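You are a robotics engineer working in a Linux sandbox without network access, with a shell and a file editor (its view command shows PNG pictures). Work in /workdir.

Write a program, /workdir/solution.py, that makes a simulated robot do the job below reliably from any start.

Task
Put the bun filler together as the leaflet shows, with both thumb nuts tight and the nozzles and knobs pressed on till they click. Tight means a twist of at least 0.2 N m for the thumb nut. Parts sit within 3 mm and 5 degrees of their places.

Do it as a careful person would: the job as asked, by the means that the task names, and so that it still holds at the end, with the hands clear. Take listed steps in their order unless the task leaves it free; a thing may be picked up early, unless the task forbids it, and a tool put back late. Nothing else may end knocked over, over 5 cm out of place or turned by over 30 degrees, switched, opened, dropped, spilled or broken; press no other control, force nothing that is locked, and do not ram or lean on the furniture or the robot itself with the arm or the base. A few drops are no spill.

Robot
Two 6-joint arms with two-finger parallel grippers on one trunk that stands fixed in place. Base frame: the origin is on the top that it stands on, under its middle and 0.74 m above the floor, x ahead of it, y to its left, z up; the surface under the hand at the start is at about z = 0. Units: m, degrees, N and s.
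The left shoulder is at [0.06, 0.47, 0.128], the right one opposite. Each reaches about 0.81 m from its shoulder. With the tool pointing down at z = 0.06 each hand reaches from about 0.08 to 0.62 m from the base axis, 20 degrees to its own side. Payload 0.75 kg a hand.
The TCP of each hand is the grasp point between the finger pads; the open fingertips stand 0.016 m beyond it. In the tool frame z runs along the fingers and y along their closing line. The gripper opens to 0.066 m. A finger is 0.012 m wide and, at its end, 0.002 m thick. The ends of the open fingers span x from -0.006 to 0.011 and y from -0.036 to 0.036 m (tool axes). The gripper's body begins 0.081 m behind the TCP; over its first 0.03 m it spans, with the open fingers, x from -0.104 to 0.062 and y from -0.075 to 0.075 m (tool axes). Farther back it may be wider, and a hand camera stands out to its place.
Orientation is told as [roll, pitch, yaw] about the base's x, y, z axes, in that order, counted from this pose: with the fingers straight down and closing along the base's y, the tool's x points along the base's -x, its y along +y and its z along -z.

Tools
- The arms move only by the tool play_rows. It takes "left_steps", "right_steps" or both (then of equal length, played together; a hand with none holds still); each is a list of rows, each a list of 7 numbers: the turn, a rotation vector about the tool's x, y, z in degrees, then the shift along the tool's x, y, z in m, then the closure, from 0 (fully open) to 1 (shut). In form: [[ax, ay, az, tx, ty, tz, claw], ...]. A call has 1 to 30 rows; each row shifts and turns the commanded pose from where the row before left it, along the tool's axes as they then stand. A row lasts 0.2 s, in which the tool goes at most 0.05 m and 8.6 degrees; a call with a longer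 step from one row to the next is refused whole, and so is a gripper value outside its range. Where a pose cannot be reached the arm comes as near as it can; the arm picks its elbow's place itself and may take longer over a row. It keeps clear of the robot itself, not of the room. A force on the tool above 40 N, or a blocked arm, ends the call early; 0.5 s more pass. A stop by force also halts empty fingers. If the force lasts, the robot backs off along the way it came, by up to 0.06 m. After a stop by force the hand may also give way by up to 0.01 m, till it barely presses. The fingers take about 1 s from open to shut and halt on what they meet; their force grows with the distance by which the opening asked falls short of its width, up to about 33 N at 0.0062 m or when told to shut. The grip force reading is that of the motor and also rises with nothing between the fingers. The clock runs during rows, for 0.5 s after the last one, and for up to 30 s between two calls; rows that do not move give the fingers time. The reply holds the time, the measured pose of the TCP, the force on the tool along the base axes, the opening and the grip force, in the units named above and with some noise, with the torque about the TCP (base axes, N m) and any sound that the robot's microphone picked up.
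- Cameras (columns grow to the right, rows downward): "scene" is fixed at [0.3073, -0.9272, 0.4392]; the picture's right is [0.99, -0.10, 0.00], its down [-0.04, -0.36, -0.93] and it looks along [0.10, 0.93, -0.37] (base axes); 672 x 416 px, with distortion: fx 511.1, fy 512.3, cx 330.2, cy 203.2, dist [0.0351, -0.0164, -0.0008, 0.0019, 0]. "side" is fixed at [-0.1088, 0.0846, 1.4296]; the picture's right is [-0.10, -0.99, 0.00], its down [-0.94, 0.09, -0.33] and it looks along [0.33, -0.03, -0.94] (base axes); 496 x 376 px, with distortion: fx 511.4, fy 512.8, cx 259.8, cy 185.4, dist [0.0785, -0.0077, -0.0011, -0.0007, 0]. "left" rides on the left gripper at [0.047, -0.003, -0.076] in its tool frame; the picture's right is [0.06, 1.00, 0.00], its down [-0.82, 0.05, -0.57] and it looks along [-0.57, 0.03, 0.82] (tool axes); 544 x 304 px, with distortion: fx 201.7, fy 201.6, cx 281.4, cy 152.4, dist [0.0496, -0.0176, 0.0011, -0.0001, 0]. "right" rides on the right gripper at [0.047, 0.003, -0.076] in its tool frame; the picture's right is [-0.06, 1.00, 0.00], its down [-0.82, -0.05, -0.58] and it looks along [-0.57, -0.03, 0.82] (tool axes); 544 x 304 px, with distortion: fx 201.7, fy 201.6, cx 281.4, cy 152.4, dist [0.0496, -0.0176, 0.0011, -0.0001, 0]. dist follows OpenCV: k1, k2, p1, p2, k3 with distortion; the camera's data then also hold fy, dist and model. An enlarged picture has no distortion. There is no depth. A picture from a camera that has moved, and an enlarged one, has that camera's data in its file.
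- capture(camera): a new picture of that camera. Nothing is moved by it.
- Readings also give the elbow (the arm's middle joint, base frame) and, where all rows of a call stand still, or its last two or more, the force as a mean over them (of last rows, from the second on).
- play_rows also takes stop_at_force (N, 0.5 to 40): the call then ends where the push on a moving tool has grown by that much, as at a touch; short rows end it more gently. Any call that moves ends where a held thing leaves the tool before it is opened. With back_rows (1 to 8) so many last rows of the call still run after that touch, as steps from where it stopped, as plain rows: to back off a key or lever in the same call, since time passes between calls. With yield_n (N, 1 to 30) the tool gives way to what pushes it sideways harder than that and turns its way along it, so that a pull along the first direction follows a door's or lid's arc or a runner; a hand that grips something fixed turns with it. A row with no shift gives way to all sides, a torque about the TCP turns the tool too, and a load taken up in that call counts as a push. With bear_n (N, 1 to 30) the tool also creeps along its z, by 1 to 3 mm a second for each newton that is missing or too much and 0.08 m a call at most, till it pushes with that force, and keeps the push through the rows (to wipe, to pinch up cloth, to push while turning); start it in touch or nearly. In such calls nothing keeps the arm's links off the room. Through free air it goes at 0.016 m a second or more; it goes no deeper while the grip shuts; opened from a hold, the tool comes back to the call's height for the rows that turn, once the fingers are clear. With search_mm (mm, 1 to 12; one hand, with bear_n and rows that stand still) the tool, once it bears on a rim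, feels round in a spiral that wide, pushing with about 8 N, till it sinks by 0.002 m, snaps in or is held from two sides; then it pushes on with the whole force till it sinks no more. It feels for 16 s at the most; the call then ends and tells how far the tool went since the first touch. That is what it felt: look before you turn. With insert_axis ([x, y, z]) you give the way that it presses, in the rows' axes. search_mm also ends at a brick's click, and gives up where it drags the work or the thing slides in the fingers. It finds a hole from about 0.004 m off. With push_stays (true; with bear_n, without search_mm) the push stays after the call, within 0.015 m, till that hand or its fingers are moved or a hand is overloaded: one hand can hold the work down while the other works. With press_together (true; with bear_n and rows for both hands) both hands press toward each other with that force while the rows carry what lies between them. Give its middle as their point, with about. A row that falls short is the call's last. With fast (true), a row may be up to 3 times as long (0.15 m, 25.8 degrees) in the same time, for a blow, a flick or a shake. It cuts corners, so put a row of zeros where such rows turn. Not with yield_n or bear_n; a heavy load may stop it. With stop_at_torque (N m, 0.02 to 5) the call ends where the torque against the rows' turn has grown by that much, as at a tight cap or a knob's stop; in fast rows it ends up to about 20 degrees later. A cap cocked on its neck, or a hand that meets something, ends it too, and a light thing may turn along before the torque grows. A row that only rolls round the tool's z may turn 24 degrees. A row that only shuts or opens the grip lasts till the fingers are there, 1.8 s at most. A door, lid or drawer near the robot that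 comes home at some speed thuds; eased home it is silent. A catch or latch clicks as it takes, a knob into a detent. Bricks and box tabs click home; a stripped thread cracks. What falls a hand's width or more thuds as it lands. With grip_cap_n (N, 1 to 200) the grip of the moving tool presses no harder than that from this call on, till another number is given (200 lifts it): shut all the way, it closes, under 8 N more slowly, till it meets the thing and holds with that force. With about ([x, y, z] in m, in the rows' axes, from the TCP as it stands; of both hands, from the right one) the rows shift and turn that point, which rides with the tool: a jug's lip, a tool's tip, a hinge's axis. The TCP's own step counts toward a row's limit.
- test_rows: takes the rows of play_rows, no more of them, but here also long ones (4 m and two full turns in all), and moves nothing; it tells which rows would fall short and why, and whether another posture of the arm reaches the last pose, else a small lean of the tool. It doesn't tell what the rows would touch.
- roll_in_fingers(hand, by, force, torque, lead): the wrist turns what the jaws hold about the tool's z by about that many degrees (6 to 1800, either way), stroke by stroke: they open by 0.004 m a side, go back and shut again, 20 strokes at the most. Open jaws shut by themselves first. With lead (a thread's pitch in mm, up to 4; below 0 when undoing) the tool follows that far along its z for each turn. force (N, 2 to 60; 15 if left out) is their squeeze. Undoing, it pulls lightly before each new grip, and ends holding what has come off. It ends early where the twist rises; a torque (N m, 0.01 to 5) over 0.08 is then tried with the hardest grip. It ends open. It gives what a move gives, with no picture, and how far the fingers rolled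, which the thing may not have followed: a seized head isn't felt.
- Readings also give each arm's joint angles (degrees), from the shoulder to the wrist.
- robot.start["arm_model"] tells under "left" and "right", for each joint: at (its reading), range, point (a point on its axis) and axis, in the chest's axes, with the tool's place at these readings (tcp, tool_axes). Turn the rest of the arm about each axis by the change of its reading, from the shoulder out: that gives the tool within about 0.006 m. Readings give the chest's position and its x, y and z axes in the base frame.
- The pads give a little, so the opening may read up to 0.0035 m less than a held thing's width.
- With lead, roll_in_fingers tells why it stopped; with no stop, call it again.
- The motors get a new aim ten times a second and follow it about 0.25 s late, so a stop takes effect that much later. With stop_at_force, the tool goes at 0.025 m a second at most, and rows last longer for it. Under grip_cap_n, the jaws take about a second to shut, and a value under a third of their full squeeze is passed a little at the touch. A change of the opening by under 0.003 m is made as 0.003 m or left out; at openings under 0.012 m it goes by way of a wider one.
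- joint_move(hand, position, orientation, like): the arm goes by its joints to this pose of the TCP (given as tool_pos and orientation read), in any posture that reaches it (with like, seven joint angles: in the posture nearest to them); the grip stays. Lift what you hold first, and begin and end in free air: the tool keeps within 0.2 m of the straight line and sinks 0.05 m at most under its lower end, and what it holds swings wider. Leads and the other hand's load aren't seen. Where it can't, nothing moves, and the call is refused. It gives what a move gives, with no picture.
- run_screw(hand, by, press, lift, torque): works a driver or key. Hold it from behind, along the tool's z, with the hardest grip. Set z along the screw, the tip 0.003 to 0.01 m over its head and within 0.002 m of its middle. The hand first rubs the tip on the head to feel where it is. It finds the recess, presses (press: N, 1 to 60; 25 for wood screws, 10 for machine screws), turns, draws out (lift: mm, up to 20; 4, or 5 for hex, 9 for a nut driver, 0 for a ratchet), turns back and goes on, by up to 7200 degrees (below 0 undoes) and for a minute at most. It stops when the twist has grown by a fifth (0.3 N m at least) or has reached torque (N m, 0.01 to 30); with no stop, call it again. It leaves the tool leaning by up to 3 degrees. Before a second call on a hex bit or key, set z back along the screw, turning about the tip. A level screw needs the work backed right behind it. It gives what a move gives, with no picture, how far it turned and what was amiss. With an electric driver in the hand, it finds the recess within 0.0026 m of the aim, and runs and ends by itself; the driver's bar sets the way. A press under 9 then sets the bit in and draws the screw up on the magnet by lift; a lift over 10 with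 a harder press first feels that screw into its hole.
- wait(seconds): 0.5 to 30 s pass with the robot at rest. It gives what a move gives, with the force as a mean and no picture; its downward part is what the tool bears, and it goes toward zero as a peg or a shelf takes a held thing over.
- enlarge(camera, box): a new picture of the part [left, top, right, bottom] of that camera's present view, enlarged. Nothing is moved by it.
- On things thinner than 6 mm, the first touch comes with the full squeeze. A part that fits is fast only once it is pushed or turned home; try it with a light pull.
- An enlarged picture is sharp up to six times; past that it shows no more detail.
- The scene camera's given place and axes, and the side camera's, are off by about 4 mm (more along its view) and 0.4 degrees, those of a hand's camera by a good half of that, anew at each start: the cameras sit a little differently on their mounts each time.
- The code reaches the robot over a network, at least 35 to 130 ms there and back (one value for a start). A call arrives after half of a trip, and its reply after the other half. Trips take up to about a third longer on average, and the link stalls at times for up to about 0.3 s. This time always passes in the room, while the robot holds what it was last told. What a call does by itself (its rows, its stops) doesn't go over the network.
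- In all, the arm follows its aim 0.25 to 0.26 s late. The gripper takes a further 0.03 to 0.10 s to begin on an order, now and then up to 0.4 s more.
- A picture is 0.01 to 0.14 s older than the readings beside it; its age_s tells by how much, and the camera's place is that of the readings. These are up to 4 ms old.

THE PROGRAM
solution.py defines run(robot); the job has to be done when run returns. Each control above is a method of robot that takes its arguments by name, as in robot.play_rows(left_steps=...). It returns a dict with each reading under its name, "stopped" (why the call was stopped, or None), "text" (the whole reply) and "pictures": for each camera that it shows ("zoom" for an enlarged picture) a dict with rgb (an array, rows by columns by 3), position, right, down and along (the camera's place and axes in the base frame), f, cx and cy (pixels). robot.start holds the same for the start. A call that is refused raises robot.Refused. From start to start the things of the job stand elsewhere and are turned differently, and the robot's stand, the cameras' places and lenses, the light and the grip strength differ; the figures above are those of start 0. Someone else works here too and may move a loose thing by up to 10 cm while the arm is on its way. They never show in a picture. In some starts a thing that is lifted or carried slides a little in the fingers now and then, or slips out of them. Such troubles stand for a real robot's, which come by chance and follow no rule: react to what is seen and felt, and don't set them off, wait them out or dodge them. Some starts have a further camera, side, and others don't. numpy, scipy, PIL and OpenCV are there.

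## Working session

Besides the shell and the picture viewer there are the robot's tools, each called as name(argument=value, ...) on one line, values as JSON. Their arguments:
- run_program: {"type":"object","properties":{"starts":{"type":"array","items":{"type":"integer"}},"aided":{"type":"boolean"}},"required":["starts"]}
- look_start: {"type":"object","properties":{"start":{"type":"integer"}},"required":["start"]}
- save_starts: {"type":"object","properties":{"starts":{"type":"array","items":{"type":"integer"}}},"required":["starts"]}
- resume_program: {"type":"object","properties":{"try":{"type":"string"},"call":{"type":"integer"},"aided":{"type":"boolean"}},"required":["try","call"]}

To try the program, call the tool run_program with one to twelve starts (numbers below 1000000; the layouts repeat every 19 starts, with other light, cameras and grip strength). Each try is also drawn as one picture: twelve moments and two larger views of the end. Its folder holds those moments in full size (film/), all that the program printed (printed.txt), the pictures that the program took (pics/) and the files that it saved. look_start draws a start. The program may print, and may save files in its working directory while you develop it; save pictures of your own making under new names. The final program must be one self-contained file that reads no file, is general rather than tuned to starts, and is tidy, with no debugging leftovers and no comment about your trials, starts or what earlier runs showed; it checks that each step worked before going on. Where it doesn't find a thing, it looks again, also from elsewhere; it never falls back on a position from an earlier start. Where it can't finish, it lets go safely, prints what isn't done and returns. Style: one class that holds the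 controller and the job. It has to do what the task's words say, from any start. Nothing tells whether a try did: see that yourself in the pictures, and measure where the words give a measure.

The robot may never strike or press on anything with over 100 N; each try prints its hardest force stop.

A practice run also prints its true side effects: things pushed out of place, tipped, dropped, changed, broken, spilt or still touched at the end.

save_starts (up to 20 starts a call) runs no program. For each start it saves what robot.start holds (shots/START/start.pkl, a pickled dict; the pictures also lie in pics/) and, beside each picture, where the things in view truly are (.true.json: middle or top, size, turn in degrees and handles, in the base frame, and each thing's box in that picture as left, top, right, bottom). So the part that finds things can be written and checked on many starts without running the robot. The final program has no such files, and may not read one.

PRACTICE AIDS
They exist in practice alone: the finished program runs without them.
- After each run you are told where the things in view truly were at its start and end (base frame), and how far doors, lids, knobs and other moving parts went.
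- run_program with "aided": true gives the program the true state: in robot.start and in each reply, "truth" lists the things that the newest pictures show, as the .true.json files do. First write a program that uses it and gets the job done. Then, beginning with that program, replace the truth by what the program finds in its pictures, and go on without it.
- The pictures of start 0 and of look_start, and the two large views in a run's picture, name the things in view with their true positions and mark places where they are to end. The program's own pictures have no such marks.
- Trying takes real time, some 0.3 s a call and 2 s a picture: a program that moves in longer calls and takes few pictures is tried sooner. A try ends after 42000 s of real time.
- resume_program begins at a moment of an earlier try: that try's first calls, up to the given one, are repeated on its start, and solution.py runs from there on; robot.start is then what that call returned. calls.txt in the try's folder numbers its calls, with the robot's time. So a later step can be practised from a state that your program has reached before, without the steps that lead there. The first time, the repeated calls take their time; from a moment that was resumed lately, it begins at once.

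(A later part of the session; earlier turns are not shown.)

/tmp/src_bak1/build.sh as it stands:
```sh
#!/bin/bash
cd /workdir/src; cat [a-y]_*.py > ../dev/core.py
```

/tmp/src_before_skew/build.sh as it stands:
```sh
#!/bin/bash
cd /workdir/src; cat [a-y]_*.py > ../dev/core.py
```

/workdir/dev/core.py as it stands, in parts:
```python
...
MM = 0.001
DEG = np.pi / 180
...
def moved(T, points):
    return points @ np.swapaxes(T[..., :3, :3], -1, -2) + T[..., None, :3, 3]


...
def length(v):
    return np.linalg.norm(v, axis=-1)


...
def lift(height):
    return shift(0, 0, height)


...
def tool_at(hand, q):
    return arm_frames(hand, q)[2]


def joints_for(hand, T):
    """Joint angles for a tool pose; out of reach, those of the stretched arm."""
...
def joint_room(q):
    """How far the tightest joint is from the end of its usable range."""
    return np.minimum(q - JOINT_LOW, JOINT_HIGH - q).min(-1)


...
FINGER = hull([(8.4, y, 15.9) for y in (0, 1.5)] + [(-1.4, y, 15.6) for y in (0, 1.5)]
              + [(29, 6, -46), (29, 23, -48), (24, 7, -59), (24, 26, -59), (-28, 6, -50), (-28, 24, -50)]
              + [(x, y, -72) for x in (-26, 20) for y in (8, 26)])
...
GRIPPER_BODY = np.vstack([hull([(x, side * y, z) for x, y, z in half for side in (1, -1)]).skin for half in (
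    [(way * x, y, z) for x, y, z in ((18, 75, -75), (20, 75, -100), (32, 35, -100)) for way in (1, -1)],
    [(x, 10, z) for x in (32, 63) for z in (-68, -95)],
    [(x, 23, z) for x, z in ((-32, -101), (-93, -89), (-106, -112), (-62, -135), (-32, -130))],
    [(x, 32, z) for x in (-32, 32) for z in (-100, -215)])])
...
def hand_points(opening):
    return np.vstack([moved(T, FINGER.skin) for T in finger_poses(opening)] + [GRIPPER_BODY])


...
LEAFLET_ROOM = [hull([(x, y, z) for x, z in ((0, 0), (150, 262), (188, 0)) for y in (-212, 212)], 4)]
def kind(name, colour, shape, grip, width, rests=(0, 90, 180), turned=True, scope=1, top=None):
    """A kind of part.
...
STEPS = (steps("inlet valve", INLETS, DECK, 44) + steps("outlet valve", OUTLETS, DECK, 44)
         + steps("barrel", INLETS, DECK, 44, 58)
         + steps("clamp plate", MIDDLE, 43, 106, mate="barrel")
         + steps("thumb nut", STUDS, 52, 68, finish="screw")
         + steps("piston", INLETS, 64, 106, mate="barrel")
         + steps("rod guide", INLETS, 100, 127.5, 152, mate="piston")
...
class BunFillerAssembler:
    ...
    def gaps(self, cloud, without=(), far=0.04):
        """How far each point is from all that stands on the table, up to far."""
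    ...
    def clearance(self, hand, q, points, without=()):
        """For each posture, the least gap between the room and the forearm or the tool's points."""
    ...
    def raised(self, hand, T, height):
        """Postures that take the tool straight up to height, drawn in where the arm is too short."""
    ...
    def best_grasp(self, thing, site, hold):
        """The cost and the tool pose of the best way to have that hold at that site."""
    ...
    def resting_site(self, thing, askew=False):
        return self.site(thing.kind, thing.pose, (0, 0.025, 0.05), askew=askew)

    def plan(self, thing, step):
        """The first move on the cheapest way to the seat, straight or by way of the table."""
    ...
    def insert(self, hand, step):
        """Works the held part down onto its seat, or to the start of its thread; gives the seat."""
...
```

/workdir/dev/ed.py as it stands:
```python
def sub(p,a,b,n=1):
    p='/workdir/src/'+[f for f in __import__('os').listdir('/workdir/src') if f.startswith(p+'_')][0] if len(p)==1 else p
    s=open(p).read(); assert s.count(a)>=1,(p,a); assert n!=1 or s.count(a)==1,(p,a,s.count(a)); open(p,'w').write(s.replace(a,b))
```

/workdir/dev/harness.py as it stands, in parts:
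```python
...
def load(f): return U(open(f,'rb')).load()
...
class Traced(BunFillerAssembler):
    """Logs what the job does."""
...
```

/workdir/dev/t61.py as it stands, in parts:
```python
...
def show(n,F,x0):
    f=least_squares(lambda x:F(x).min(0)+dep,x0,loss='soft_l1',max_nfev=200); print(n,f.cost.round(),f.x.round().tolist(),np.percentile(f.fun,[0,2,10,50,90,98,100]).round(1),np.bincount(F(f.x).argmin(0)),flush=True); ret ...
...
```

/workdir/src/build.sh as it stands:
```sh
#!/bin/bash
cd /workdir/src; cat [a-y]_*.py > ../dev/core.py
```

```bash
cd /workdir; cat src/c_vision.py; ls runs/054_start395; grep -n "STEP 15" -A40 runs/054_start395/log.txt | head -80
```

```text
# ---------------------------------------------------------------- seeing
#
# A view is a camera's pose, its tiles (enlarged pictures) and the bodies, as (shapes, pose),
# that may stand in its way.

HUES = {"red": (1, 0.25), "yellow": (44, 0.25), "green": (145, 0.1), "blue": (220, 0.25)}


def tile_of(picture, white):
    rgb = cv2.GaussianBlur((picture["rgb"] / white).astype(np.float32), (0, 0), 0.7)
    gain = 1 / (32 * (cv2.blur(rgb.mean(2), (25, 25))[..., None] + 30))
    gx, gy = (cv2.Scharr(rgb, cv2.CV_32F, *order) * gain for order in ((1, 0), (0, 1)))
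    return Record(rgb=rgb, gx=gx, gy=gy, f=float(picture["f"]), size=np.array(rgb.shape[1::-1]),
                  centre=np.array([picture["cx"], picture["cy"]]) - 0.5,
                  noise=1.5 * float(np.median(np.abs(gx[::3, ::3]))), maps={})


def white_of(picture):
    """The colour cast of a camera that sees mostly grey things."""
    rgb = picture["rgb"].reshape(-1, 3)[::7] + 1.0
    rgb = rgb[rgb.sum(1) > np.median(rgb.sum(1))]
    return np.median(rgb / rgb.mean(1, keepdims=True), 0)


def camera_pose(picture):
    u, _, v = np.linalg.svd(np.c_[picture["right"], picture["down"], picture["along"]])
    return pose(u @ v, picture["position"])


def pixels(tile, points):
    """Where points, given in the camera's frame, fall in the tile, and whether they do."""
    uv = points[..., :2] / np.maximum(points[..., 2:], 1e-3) * tile.f + tile.centre
    return uv, ((uv > 2) & (uv < tile.size - 3)).all(-1) & (points[..., Z] > 0.02)


def in_sight(eye, points, bodies):
    free = np.ones(len(points), bool)
    for shapes, T in bodies:
        back = inverse(T)
        local_eye, local = moved(back, eye[None])[0], moved(back, points)
        for shape in shapes:
            free[free] = ~shape.hides(local_eye, local[free])
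    return free


def outline(view, shapes, T, bodies=()):
    """Points, tangents and weights, in the body's frame, of the edges that the view shows."""
    eye = (inverse(T) @ view.pose)[:3, 3]
    points, tangents, normals, weights = map(np.concatenate, zip(*(shape.edges(eye) for shape in shapes)))
    keep = weights > 0
    lifted = points[keep] + 0.15 * MM * normals[keep] + 0.3 * MM * unit(eye - points[keep])
    keep[keep] = in_sight(view.pose[:3, 3], moved(T, lifted), [*view.bodies, (shapes, T), *bodies])
    return points[keep], tangents[keep], weights[keep]


def edge_map(tile, slack):
    """For eight directions, how well an edge of that direction shows within slack pixels."""
    if slack not in tile.maps:
        xx, yy, xy = (cv2.GaussianBlur(a.sum(2), (0, 0), 0.8)
                      for a in (tile.gx * tile.gx, tile.gy * tile.gy, tile.gx * tile.gy))
        c, s = xx - yy, 2 * xy
        power = np.hypot(c, s) + 1e-12
        strength = power / (power + 6 * np.median(power[::3, ::3]))
        disc = cv2.getStructuringElement(cv2.MORPH_ELLIPSE, (2 * slack + 1,) * 2)
        layers = []
        for angle in np.arange(8, dtype=np.float32) * np.float32(np.pi / 4):
            agreeing = strength * np.maximum((c * np.cos(angle) + s * np.sin(angle)) / power, 0) ** 2
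            layers.append(cv2.GaussianBlur(cv2.dilate(agreeing, disc), (0, 0), 0.5 + slack / 2))
        tile.maps[slack] = np.array(layers) - 0.6 * np.roll(layers, 4, 0)
    return tile.maps[slack]


def match(view, tile, slack, poses, edges, most=120):
    """How well an outline agrees with the picture at each of many poses."""
    points, tangents, weights = (a[::len(a) // most + 1].astype(np.float32) for a in edges)
    relative = (inverse(view.pose) @ poses).astype(np.float32)
    points, tangents = moved(relative, points), tangents @ np.swapaxes(relative[:, :3, :3], 1, 2)
    uv, inside = pixels(tile, points)
    along = tangents[..., :2] * points[..., 2:] - points[..., :2] * tangents[..., 2:]
    layer = np.round(np.arctan2(along[..., X], -along[..., Y]) * 8 / np.pi).astype(int) % 8
    uv = np.where(inside[..., None], uv + 0.5, 0).astype(int)
    scores = np.where(inside, edge_map(tile, slack)[layer, uv[..., Y], uv[..., X]], 0.1)
    return scores @ weights / (weights.sum() + 1e-9)


def probe(view, tile, T, edges, reach):
    """The picture's edges that cross each outline point's normal within reach pixels."""
    points, tangents, weights = edges
    relative = inverse(view.pose) @ T
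    seen = moved(relative, points)
    uv, keep = pixels(tile, seen)
    along = pixels(tile, moved(relative, points + 1e-4 * tangents))[0] - uv
    keep &= length(along) * seen[:, Z] > 0.2e-4 * tile.f
    if not keep.any():
        return None
    uv, along = uv[keep], unit(along[keep])
    across = np.c_[-along[:, Y], along[:, X]]
    steps = np.arange(-reach - 1, reach + 2)
    rakes = [((uv + side * along)[:, None] + steps[:, None] * across[:, None]).astype(np.float32)
             for side in (-1.3, 0, 1.3)]
    gx, gy = (sum(cv2.remap(g, rake, None, cv2.INTER_LINEAR) for rake in rakes) / 5.2 for g in (tile.gx, tile.gy))
    slope, skew = (length(gx * d[:, X, None, None] + gy * d[:, Y, None, None]) for d in (across, along))
    left, middle, right = slope[:, :-2], slope[:, 1:-1], slope[:, 2:]
    power = np.maximum(middle - 1.3 * skew[:, 1:-1] - 0.8 * tile.noise, 0) ** 2
    trust = ((middle > left) & (middle >= right)) * power / (power + (2 * tile.noise + 0.002) ** 2)
    trust *= 0.7 + 0.3 * middle / (middle.max(1, keepdims=True) + 1e-9)
    offset = steps[1:-1] + (0.5 * (right - left) / np.maximum(2 * middle - left - right, 1e-9)).clip(-1, 1)
    best = np.argsort(-trust, 1)[:, :4]
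    return Record(view=view, tile=tile, points=points[keep], weights=weights[keep], across=across,
                  found=(uv * across).sum(1)[:, None] + np.take_along_axis(offset, best, 1),
                  trust=np.take_along_axis(trust, best, 1))


def fit(view, shapes, guess, spread, bodies=(), start=None, reaches=(8, 4, 3)):
    """Fits a body, expected at guess with covariance spread, to the view's edges.

    Returns its pose, the information that the picture gave, the share of its outline that was
    found (quality) and how much outline there was to look for (extent).
    """
    T, prior = guess if start is None else start, np.linalg.inv(spread)
    for reach in reaches:
        edges = outline(view, shapes, T, bodies)
        probes = [p for tile in view.tiles for p in [probe(view, tile, T, edges, reach)] if p]
        if not probes:
            return Record(pose=guess, information=np.zeros((6, 6)), quality=0, extent=0, probes=[])
        for blur in np.geomspace(reach / 2, max(reach / 5, 0.7), 6):
            relative = inverse(view.pose) @ T
            information, pull = np.zeros((6, 6)), np.zeros(6)
            for p in probes:
                seen = moved(relative, p.points)
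                miss = p.found - (pixels(p.tile, seen)[0] * p.across).sum(1)[:, None]
                share = p.trust * np.exp(-0.5 * (miss / blur) ** 2)
                p.hit, total = share.max(1), share.sum(1)
                weight = p.weights * total / (total + 0.25) / (2 * blur) ** 2
                depth = np.maximum(seen[:, 2:], 0.02)
                rate = np.c_[p.across, -(p.across * seen[:, :2] / depth).sum(1)] * p.tile.f / depth
                rate = rate @ relative[:3, :3]
                rate = np.c_[rate, np.cross(p.points, rate)]
                information += rate.T @ (rate * weight[:, None])
                pull += rate.T @ (weight * (share * miss).sum(1) / (total + 1e-12))
            T = T @ twist(np.linalg.solve(information + prior, pull - prior @ untwist(inverse(guess) @ T)))
    extent = sum(p.weights.sum() for p in probes)
    return Record(pose=T, information=information, extent=extent, probes=probes,
                  quality=sum(p.weights @ p.hit for p in probes) / (extent + 4))


def seek(view, shapes, guess, spread, bodies=(), slacks=(5, 2)):
    """Like fit, for a body that may be many pixels from where it is expected."""
    random, root = np.random.default_rng(0), np.linalg.cholesky(spread)
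    tile, starts = view.tiles[0], [guess]
    for number, slack in enumerate(slacks):
        kept = []
        for start in starts:
            edges = outline(view, shapes, start, bodies)
            trials = start @ twist(random.normal(size=(1500 // len(starts), 6)) @ root.T * 0.3 ** number)
            kept += list(trials[np.argsort(-match(view, tile, slack, trials, edges))[:4 // len(starts)]])
        starts = kept
    fits = [fit(view, shapes, guess, spread, bodies, start) for start in [guess] + starts]
    return max(fits, key=lambda found: found.quality)


def sweep(view, shapes, stances, spots, slack):
    """For each stance, the score and the pose of its best match on one of the spots."""
    found = []
    for stance in stances:
        edges = outline(Record(pose=view.pose, bodies=[]), shapes, pose(place=spots.mean(0)) @ stance)
        trials = pose(place=spots) @ stance
        scores = match(view, view.tiles[0], slack, trials, edges, 70)
        found.append((scores.max(), trials[scores.argmax()]))
    return sorted(found, key=lambda option: -option[0])


def tint(tile, colour):
    """Where the tile shows that colour."""
    if colour not in tile.maps:
        hue, saturation, value = cv2.split(cv2.cvtColor(tile.rgb, cv2.COLOR_RGB2HSV))
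        if colour in HUES:
            wanted, least = HUES[colour]
            shown = (np.abs((hue - wanted + 180) % 360 - 180) < 21) & (saturation > least) & (value > 12)
        elif colour == "black":
            shown = (saturation < 0.4) & (value < 0.8 * np.percentile(value, 70))
        else:
            shown = saturation < 0.2
        tile.maps[colour] = shown.astype(np.float32)
    return tile.maps[colour]


def sample(view, tile, image, points):
    """The image's values where it shows the points, and whether it does."""
    uv, inside = pixels(tile, moved(inverse(view.pose), points))
    uv = np.where(inside[:, None], uv + 0.5, 0).astype(int)
    return image[uv[:, Y], uv[:, X]] * inside, inside


def colour_share(view, kind, T, bodies=()):
    """How much of what can be seen of a part at T has its colour."""
    eye, points = view.pose[:3, 3], moved(T, kind.skin)
    points = points[in_sight(eye, points + 0.5 * MM * unit(eye - points), [*view.bodies, (kind.shapes, T), *bodies])]
    shown, inside = sample(view, view.tiles[-1], tint(view.tiles[-1], kind.colour), points)
    return shown.sum() / max(inside.sum(), 1)


def middle_of(kind, T):
    return (T @ lift(kind.height / 2))[:3, 3]


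def on_filler(kind, T):
    return moved(T, kind.skin)[:, Z].min() > 0.02


def guesses(view, kind, spots, bodies):
    """Poses, with their scores, at which a wide view may show a part of that kind resting on a spot."""
    tile, found = view.tiles[0], []
    busy = cv2.blur((length(np.dstack([tile.gx, tile.gy])) > 6 * tile.noise + 0.02).astype(np.float32), (15, 15))
    promise = np.minimum(busy / 0.1, cv2.blur(tint(tile, kind.colour), (7, 7)) / 0.4)
    for number, stance in enumerate(kind.stances):
        middles = spots + middle_of(kind, stance)
        likely = sample(view, tile, promise, middles)[0] >= 1
        likely[likely] = in_sight(view.pose[:3, 3], middles[likely], bodies)
        turns = np.arange(0, 180, 6) if not kind.turned else np.arange(0, 360, 15) if stance[Z, Z] ** 2 < 0.9 else [0]
        patches = np.floor(spots[likely, :2] / 0.05) @ (1, 1000)
        for patch in np.unique(patches):
            score, T = sweep(view, kind.shapes, spin(Z, np.array(turns) * DEG) @ stance,
                             spots[likely][patches == patch], 1)[0]
            found.append(Record(kind=kind, pose=T, score=score, stance=number, middle=middle_of(kind, T)))
    return found


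def variants(guess):
    """The poses that a guess stands for: a wide view does not tell which way a small fallen part points."""
    fallen = guess.kind.height < 0.03 and abs(guess.pose[Z, Z]) < 0.9
    turns = spin(Z, np.arange(0, 360, 24 if fallen else 360) * DEG)
    return pose(place=guess.middle) @ turns @ pose(place=-guess.middle) @ guess.pose


def table_doubt(kind, T, millimetres):
    """Covariance of a part that rests about so many mm from T; on the filler it may lean."""
    round_from_above = kind.turned and abs(T[Z, Z]) > 0.9
    level, lean = inverse(T) @ pose(place=middle_of(kind, T)), 3 if on_filler(kind, T) else 0.5
    return doubt((millimetres, millimetres, 1.5), (lean, lean, 0.05 if round_from_above else millimetres), level)


def at_rest(kind, T):
    """The resting pose nearest to T that has the part's grip in the same place."""
    stance = kind.stances[np.abs(kind.stances[:, Z, Z] - T[Z, Z]).argmin()]
    if not kind.turned:
        stance = spin(Z, heading(T)) @ stance
    elif abs(stance[Z, Z]) < 0.9:
        stance = spin(Z, np.arctan2(T[Y, Z], T[X, Z])) @ stance
    return pose(stance[:3, :3], (T @ lift(kind.grip))[:3, 3]) @ lift(-kind.grip)
calls.txt
ck_0.pkl
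ck_1.pkl
ck_10.pkl
ck_11.pkl
ck_12.pkl
ck_13.pkl
ck_14.pkl
ck_15.pkl
ck_16.pkl
ck_17.pkl
ck_18.pkl
ck_2.pkl
ck_3.pkl
ck_4.pkl
ck_5.pkl
ck_6.pkl
ck_7.pkl
ck_8.pkl
ck_9.pkl
ck_bearings.pkl
ck_end.pkl
ck_pre14.pkl
ck_pre15.pkl
ck_pre16.pkl
ck_pre17.pkl
ck_pre7.pkl
ck_pre8.pkl
ck_room.pkl
ck_search.pkl
dbg
film
film.png
log.txt
pics
printed.txt
solution.py
texts.txt
525:[934 1313s] STEP 15 knob
526-[934 1313s] PLAN knob [505. -20.  -0.] right 20/20 cost 8.0 to seat 1s
527-[934 1313s] PICK knob right [505. -20.  -0.] cost 7.96 slant 0.00 lean 20.00
528-[937 1318s]      locate seek q0.75 e136 [-2.   0.2  1.3  0.3 -0.   0. ]
529-[938 1320s]    settle True 1 [ 1.2 -0.2 -0. ]
530-[939 1320s]      locate seek q0.62 e137 [-0.3  0.1 -0.2  0.4 -0.1  0. ]
531-[940 1322s]    settle True 1 [1.1 0.2 1.3]
532-[943 1324s]      measure_hold fit q0.63 e87 [ 0.3  0.9 -0.7  0.  -0.2  0. ]
533-[943 1324s]      measure_hold seek q0.65 e87 [ 0.4  1.  -0.8 -0.  -0.2  0. ]
534-[943 1324s]    hold [ 1.4  0.2 10.6] axis [-19.6   0.1] w 20.00
535-[943 1324s] checkpoint pre15
536-[944 1326s] STOP stopped in row 5 (right hand): the force on the tool passed its limit at 40 N (the readings are from after the
537-[944 1326s] TEXT ['heard: pop'] ['heard']
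538-[944 1326s] PRINT Setback: the right arm has met something on its way
539-[947 1330s] STOP stopped in row 3 (right hand): the force on the tool passed its limit at 40 N (the readings are from after the
540-[947 1330s] PRINT Setback: the right arm has met something on its way
541-[949 1332s] STOP stopped in row 4 (right hand): the force on the tool passed its limit at 40 N (the readings are from after the
542-[949 1332s] PRINT Setback: the right arm has met something on its way
543-[952 1336s] STOP stopped in row 2 (right hand): the force on the tool passed its limit at 40 N (the readings are from after the
544-[952 1336s] PRINT Setback: the right arm has met something on its way
545-[954 1338s] STOP stopped in row 5 (right hand): the force on the tool passed its limit at 40 N (the readings are from after the
546-[954 1338s] PRINT Setback: the right arm has met something on its way
547-[956 1340s] STOP stopped in row 3 (right hand): the force on the tool passed its limit at 40 N (the readings are from after the
548-[956 1340s] PRINT Setback: the right arm has met something on its way
549-[958 1342s] STOP stopped in row 4 (right hand): the force on the tool passed its limit at 40 N (the readings are from after the
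550-[958 1342s] PRINT Setback: the right arm has met something on its way
551-[960 1344s] STOP stopped in row 4 (right hand): the force on the tool passed its limit at 40 N (the readings are from after the
552-[960 1344s] PRINT Setback: the right arm has met something on its way
553-[962 1346s] STOP stopped in row 3 (right hand): the force on the tool passed its limit at 40 N (the readings are from after the
554-[962 1346s] PRINT Setback: the right arm has met something on its way
555-[965 1350s] STOP stopped in row 3 (right hand): the force on the tool passed its limit at 40 N (the readings are from after the
556-[965 1350s] PRINT Setback: the right arm has met something on its way
557-[967 1352s] STOP stopped in row 4 (right hand): the force on the tool passed its limit at 40 N (the readings are from after the
558-[967 1352s] PRINT Setback: the right arm has met something on its way
559-[971 1358s]      measure_hold fit q0.67 e87 [-0.1 -0.1  0.2  0.2 -0.1 -0. ]
560-[971 1358s]      measure_hold seek q0.67 e87 [-0.1 -0.2  0.2  0.2 -0.1 -0. ]
561-[971 1358s]    hold [ 1.5  0.2 10.4] axis [-19.3   0.2] w 20.00
562-[974 1363s] ASIDE [280. -75.   0.]
563:[974 1363s] STEP 15 knob
564-[974 1363s] PLAN knob [279. -75.   8.] right 5/5 cost 3.3 to seat 0s
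565-[974 1363s] PICK knob right [279. -75.   8.] cost 3.27 slant 0.00 lean 5.00
566-[977 1367s]      locate seek q0.78 e136 [ 0.6  1.3 -6.4  0.3 -0.2 -0. ]
567-[979 1370s]    settle True 2 [-0.6 -1.5  0.6]
568-[980 1370s]      locate seek q0.80 e136 [ 0.1  0.1 -0.6  0.3 -0.2 -0. ]
569-[981 1371s]    settle True 1 [-0.4 -0.2  1.1]
570-[984 1374s]      measure_hold fit q0.75 e89 [-0.   0.4 -0.7  0.4 -0.2  0. ]
571-[984 1374s]      measure_hold seek q0.75 e89 [-0.   0.4 -0.7  0.4 -0.2  0. ]
572-[984 1374s]    hold [ 2.9  0.2 12.5] axis [-4.2  0. ] w 19.80
573-[984 1374s] checkpoint pre15
574-[987 1377s]      measure_hold fit q0.65 e178 [-0.  -0.1  0.  -0.2 -0.  -0. ]
575-[987 1377s]      measure_hold seek q0.65 e178 [-0.  -0.1  0.  -0.3 -0.  -0. ]
576-[987 1377s]    hold [ 2.9  0.2 12.5] axis [-4.4  0.1] w 19.80
577-[987 1377s]      measure_filler seek q0.34 e1606 [ 2.8 -1.8  0.8  0.6 -0.6 -1.1]
578-[987 1377s]      measure_seat fit q0.40 e50 [ 0.2 -0.8  0.   0.7  0.2  0. ]
579-[989 1380s]    settle True 2 [ 0.6 -0.6  1.2]
580-[990 1382s]    stir from [0.  0.4 7.9] F [9.9, 8.9, 6.1]
581-[991 1385s]   SINK True [-0.  -1.3  1.8] F [2.6, 3.0, 8.3]
582-[993 1387s] TEXT ['heard: snap'] ['heard']
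583-[994 1388s]   PRESS 28 True 6:-0.2,0.8,0.5/13 9:1.2,0.2,-0.4/14 0:1.7,0.3,-0.2/7
584-[1000 1395s]      measure_filler seek q0.38 e1494 [ 1.2 -0.1  0.1  0.6 -0.2 -0.4]
585-[1000 1395s]      placement fit q0.73 e272 [ 0.2 -0.2  0.8  0.3  0.   0. ]
586-[1000 1395s]      placement seek q0.73 e272 [ 0.3 -0.2 -3.1  0.3  0.  -0. ]
587-[1000 1395s] PLACED knob [ 0.  -0.2  0.6  0.3  0.   0. ] clicked True 
588-[1000 1395s] checkpoint 15
589-[1000 1395s] STEP 16 nozzle
590-[1000 1395s] PLAN nozzle [ 391. -337.   18.] right 5/5 cost 19.3 to [ 255. -234.   18.] 0s
591-[1000 1395s] PLAN nozzle [ 263. -439.   19.] right -40/50 cost 17.5 to [205.  50.   0.] 0s
592-[1000 1395s] PICK nozzle right [ 263. -439.   19.] cost 17.53 slant 0.00 lean -40.00
593-[1003 1401s]      locate seek q0.53 e160 [ 0.9  1.5  0.2  1.2 -0.2 -0. ]
594-[1004 1403s]    settle True 1 [-0.1 -0.1  0. ]
595-[1005 1403s]      locate seek q0.60 e188 [-0.2 -0.5 -0.3 -1.3 -0.2  0. ]
596-[1007 1406s]    settle True 2 [-0.2  0.2  0.4]
597-[1010 1408s]      measure_hold fit q0.58 e176 [ 0.3 -0.1  0.1  0.1 -0.3  0. ]
598-[1010 1408s]      measure_hold seek q0.58 e175 [ 0.3 -0.1  0.1  0.2 -0.3  0. ]
599-[1010 1408s]    hold [ 3.3 -0.2 12. ] axis [-49.8  -0.1] w 7.00
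600-[1012 1415s]      measure_hold fit q0.54 e168 [ 0.   0.1 -0.1  0.4  0.5  0. ]
601-[1012 1415s]      measure_hold seek q0.54 e169 [-0.   0.2 -0.1  0.5  0.7  0. ]
602-[1012 1415s]    hold [ 3.1 -0.4 12.4] axis [-50.3  -0.5] w 7.00
603-[1015 1421s] PLAN nozzle [ 391. -337.   18.] right 5/5 cost 19.4 to [ 255. -209.   18.] 0s
```

```bash
cd /workdir; cat lg sm tx; cat dev/traced_solution.py; ls dev; nproc; free -g
```

```text
#!/bin/bash
# lg RUN [START]
d=$(ls -d /workdir/runs/$1_start${2:-*} | head -1); cat $d/log.txt | tr -s ' ' | sed 's/\[ /[/g; s/ \]/]/g'
#!/bin/bash
# sm RUN START : compact summary of a traced run
./lg $1 $2 | awk '
/STEP/{t=$2; sub(/\]/,"",t); printf "\n%s %s %s:", t, $4, $5}
/PLAN/{p=$0; sub(/.*\] /,"",p); sub(/ [0-9]+s$/,"",p)}
/ locate /{if(lp!=p){x=p; sub(/ cost/,"",x); sub(/ to seat/,"",x); printf " <%s>", x; lp=p}}
/SINK False/{printf " stuck%s", $7}
/ bear /{b++}
/PRESS/{printf " press(%s,%s)", $4, $5}
/settle False/{printf " ~"}
/STROKES/{printf " strokes%s%s",$4,$5}
/SCREWED/{printf " screwed(%s,%s)", $4, $5}
/STOP/{ if ($0 ~ /torque/) printf " T"; else {x=$0; sub(/.*\): /,"",x); printf " STOP[%s]", substr(x,1,40)}}
/heard/{x=$0; sub(/.*heard: /,"",x); sub(/'"'"'.*/,"",x); printf " *%s*", x}
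/PLACED/{x=$0; sub(/.*PLACED [a-z ]*/,"",x); sub(/clicked (True|False)/,"",x); sub(/truth [a-z ]*/,"",x); printf " =%s", x}
/PRINT/{x=$0; sub(/.*PRINT /,"",x); printf " !!%s", x}
/MISSING/{printf " %s %s", $2, substr($0,index($0,"MISSING"))}
/ base /{print}
/DONE|FAILED|Error/{printf "\n%s", $0}
END{print ""}'
#!/bin/bash
# tx RUN START FROM TO HAND : compact readings
d=$(ls -d /workdir/runs/$1_start$2 | head -1)
awk -v a=$3 -v b=$4 -v h=$5 '/^--- /{n=$2; p=(n>=a&&n<=b); if(p){s=$0; sub(/play_rows /,"",s); gsub(/['"'"'{}]|_steps/,"",s); printf "\n%s",s}; next} p&&$0~"^"h"_(tool_pos|force|torque|gripper_width|gripper_force|joint angles)"{s=$0; sub(/^[a-z]*_/,"",s); sub(/^[a-z_ ]*: /,"",s); gsub(/ /,"",s); printf " %s",s} p&&/^stopped|^heard|out of reach/{printf " !%s",substr($0,1,70)} END{print ""}' $d/texts.txt
import sys; sys.path.insert(0,'/workdir/dev')
from harness import *
def run(robot): Traced(Tap(robot)).go()
__pycache__
base_fit.pkl
base_fit2.pkl
base_p.pkl
body.pkl
bundle.py
bundle2.py
core.py
dbg.py
ed.py
exp1.py
exp2.py
exp3.py
exp4.py
exp5.py
harness.py
kin.py
leaflets.pkl
obs.pkl
obs2.pkl
plot.py
probe_body.py
rd.py
shapes0.py
shapes1.py
simple.py
t1.py
t10.py
t11.py
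t12.py
t13.py
t14.py
t15.py
t16.py
t17.py
t18.py
t19.py
t2.py
t20.py
t21.py
t22.py
t23.py
t24.py
t25.py
t26.py
t27.py
t28.py
t3.py
t30.py
t31.py
t32.py
t33.py
t34.py
t35.py
t36.py
t37.py
t38.py
t39.py
t4.py
t40.py
t41.py
t42.py
t43.py
t44.py
t45.py
t46.py
t47.py
t48.py
t49.py
t5.py
t50.py
t51.py
t52.py
t53.py
t54.py
t55.py
t56.py
t57.py
t58.py
t59.py
t6.py
t60.py
t61.py
t62.py
t63.py
t64.py
t65.py
t66.py
t67.py
t68.py
t69.py
t7.py
t8.py
t9.py
traced_solution.py
vis.py
x1.py
x2.py
2
               total        used        free      shared  buff/cache   available
Mem:               3           0           3           0           0           3
Swap:              0           0           0
```

```bash
cd /workdir; cat > /tmp/e.py <<'E'
from ed import sub
sub('a','3 * MM + 0.14 * length(cloud[0])]','2 * MM + 0.08 * length(cloud[0])]')
sub('a','weights = np.array([(i, j, 12 - i - j) for i in range(13) for j in range(13 - i)]) / 12','weights = np.array([(i, j, 24 - i - j) for i in range(25) for j in range(25 - i)]) / 24')
sub('d','''        """For each posture, the least gap between the room and the forearm or the tool's points."""
''','''        """For each posture, the least gap between the room and the forearm or the tool's points.

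        Points far behind the grip get a wider berth, as the tool's lean is only roughly known.
        """
''')
sub('d','''        cloud = moved(tool, points)
        return np.min([self.gaps(cloud, without).min(1), cloud[:, points[:, Z] < -0.04, Z].min(1),
''','''        cloud, berth = moved(tool, points), np.clip(-0.045 * points[:, Z], 0, 4 * MM)
        return np.min([(self.gaps(cloud, without, 0.044) - berth).min(1), cloud[:, points[:, Z] < -0.04, Z].min(1),
''')
E
cp dev/core.py /tmp/core_old.py; cp -r src /tmp/src_054; PYTHONPATH=dev:$PYTHONPATH python /tmp/e.py; bash src/build.sh
cat > dev/t70.py <<'E'
import sys; sys.path.insert(0,'/workdir/dev')
from harness import *
import time
class R:
    start=None
def job(run,name):
    d=load(f'/workdir/runs/{run}/ck_{name}.pkl'); j=Traced.__new__(Traced); vars(j).update(d['st']); j.log=lambda *a:print(*a); j.mishaps=[]; return j
if __name__=='__main__':
    print(len(FINGER.skin),len(GRIPPER_BODY),len(LEAFLET_ROOM[0].skin))
    j=job('054_start395','pre15'); h='right'
    j=job('054_start395','14')
    k=[t for t in j.things if t.kind.name=='knob' and t.state=='loose'][0]
    t=time.time(); m=j.plan(k,STEPS[15]); print(time.time()-t)
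    for z in range(0,130,10):
        T=lift(z*MM)@m.take; q=joints_for(m.hand,T)[None]
        print(z,(j.clearance(m.hand,q,hand_points(.033),[k])/MM).round(1),(joint_room(q)/DEG).round())
E
python dev/t70.py
```

```text
285 446 784
PLAN knob [505. -20.  -0.] right 15/15 cost 9.8 to seat 3s
2.6545779705047607
0 [8.1] [9.]
10 [10.4] [10.]
20 [10.4] [10.]
30 [11.5] [10.]
40 [11.8] [10.]
50 [13.] [9.]
60 [14.7] [6.]
70 [15.1] [3.]
80 [17.9] [-3.]
90 [20.2] [-11.]
100 [21.5] [-11.]
110 [25.8] [-11.]
120 [32.] [-11.]
```

```bash
cd /workdir; cat > dev/t71.py <<'E'
from t70 import *
j=job('054_start395','pre15'); h='right'
j=job('054_start395','14')
k=[t for t in j.things if t.kind.name=='knob' and t.state=='loose'][0]
m=j.plan(k,STEPS[15])
for lean in (20,15,25,30):
  site=j.resting_site(k)
  hold=72+int(np.argmin([abs(np.arctan2(-T[2,0],-T[2,2])/DEG-lean) for T in k.kind.holds]))
  c,take=j.best_grasp(k,site,hold); print(lean,c)
  if take is None: continue
  for H in (.14,.2,.26):
    q=j.raised(h,lift(.025)@take,H)
    print(' ',H,(j.clearance(h,q,hand_points(.02),[k])/MM).round(1),(tool_at(h,q)[:,:3,3]/MM).round()[[0,3,6]].tolist())
print(show(j.base))
E
cd dev; python t71.py; cd ..; ./tx 054 395 941 950 right
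```

```text
PLAN knob [505. -20.  -0.] right 15/15 cost 9.8 to seat 3s
20 inf
15 12.842820154345254
  0.14 [ 1.2  3.5  2.5  5.4 10.5 16.9 20.2] [[503.0, -22.0, 60.0], [496.0, -29.0, 100.0], [487.0, -39.0, 140.0]]
  0.2 [ 0.7  1.8 10.3 18.1 24.9 31.5 38.3] [[502.0, -24.0, 69.0], [488.0, -37.0, 134.0], [468.0, -57.0, 200.0]]
  0.26 [ 2.8 10.  19.7 28.6 38.1 40.  40. ] [[500.0, -25.0, 77.0], [479.0, -47.0, 169.0], [444.0, -82.0, 260.0]]
25 inf
30 35.00536459862887
  0.14 [ 3.3  3.9  3.4 11.1 22.2 31.2 36.2] [[504.0, -25.0, 60.0], [497.0, -30.0, 100.0], [488.0, -37.0, 140.0]]
  0.2 [ 2.1  4.  21.7 35.8 36.7 36.8 38.6] [[503.0, -26.0, 68.0], [489.0, -36.0, 134.0], [469.0, -51.0, 200.0]]
  0.26 [ 4.4 18.1 36.  37.  38.4 40.  40. ] [[501.0, -27.0, 77.0], [480.0, -43.0, 168.0], [444.0, -69.0, 260.0]]
[400.17 -26.72   0.    -0.    -0.   -90.35]

--- 941 right: 2 [0.499,-0.0255,0.018] [-10.4,-11.4,1.0] [0.1,-0.21,-0.02] 0.02 32.8 [43.7,51.3,0.0,50.5,5.9,61.0,-19.4]
--- 942 right: 4 [0.4988,-0.0257,0.0413] [-1.8,-1.1,-9.5] [0.21,-0.45,-0.12] 0.02 32.8 [43.7,50.5,0.0,47.5,5.5,65.3,-18.9]
--- 944 right: 14 [0.4873,-0.0379,0.0528] [7.2,6.6,2.2] [-0.11,0.18,0.01] 0.02 32.9 [43.8,50.2,0.0,44.9,4.8,73.3,-17.5] !heard: pop !stopped in row 5 (right hand): the force on the tool passed its limit 
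--- 945 left: 1 [0.4874,-0.0378,0.0526] [7.0,5.9,1.4] [-0.12,0.22,-0.01] 0.02 32.9 [43.8,50.2,0.0,45.0,4.8,73.2,-17.5]
--- 946 right: 4 [0.4832,-0.0429,0.0558] [20.8,19.0,-13.1] [-0.06,-0.16,-0.21] 0.02 33.1 [43.8,49.8,0.0,44.8,4.7,75.5,-16.8]
--- 947 right: 23 [0.4813,-0.0468,0.0567] [2.2,2.3,-0.6] [-0.07,0.06,-0.01] 0.02 32.9 [43.7,49.8,0.0,44.6,4.3,76.9,-15.9] !stopped in row 3 (right hand): the force on the tool passed its limit 
--- 948 left: 1 [0.4816,-0.0463,0.0553] [6.7,6.4,1.8] [-0.22,0.12,-0.02] 0.02 32.7 [43.7,49.7,0.0,44.9,4.3,76.5,-15.9]
--- 949 right: 4 [0.4777,-0.0506,0.0569] [7.8,7.5,0.0] [-0.31,0.25,-0.06] 0.02 33.4 [43.7,49.0,0.0,46.0,4.1,77.2,-14.7] !stopped in row 4 (right hand): the force on the tool passed its limit 
--- 950 left: 1 [0.4778,-0.0506,0.0566] [7.7,7.0,-0.5] [-0.37,0.3,-0.15] 0.02 32.6 [43.8,49.0,0.0,46.0,4.1,77.2,-14.7]
```

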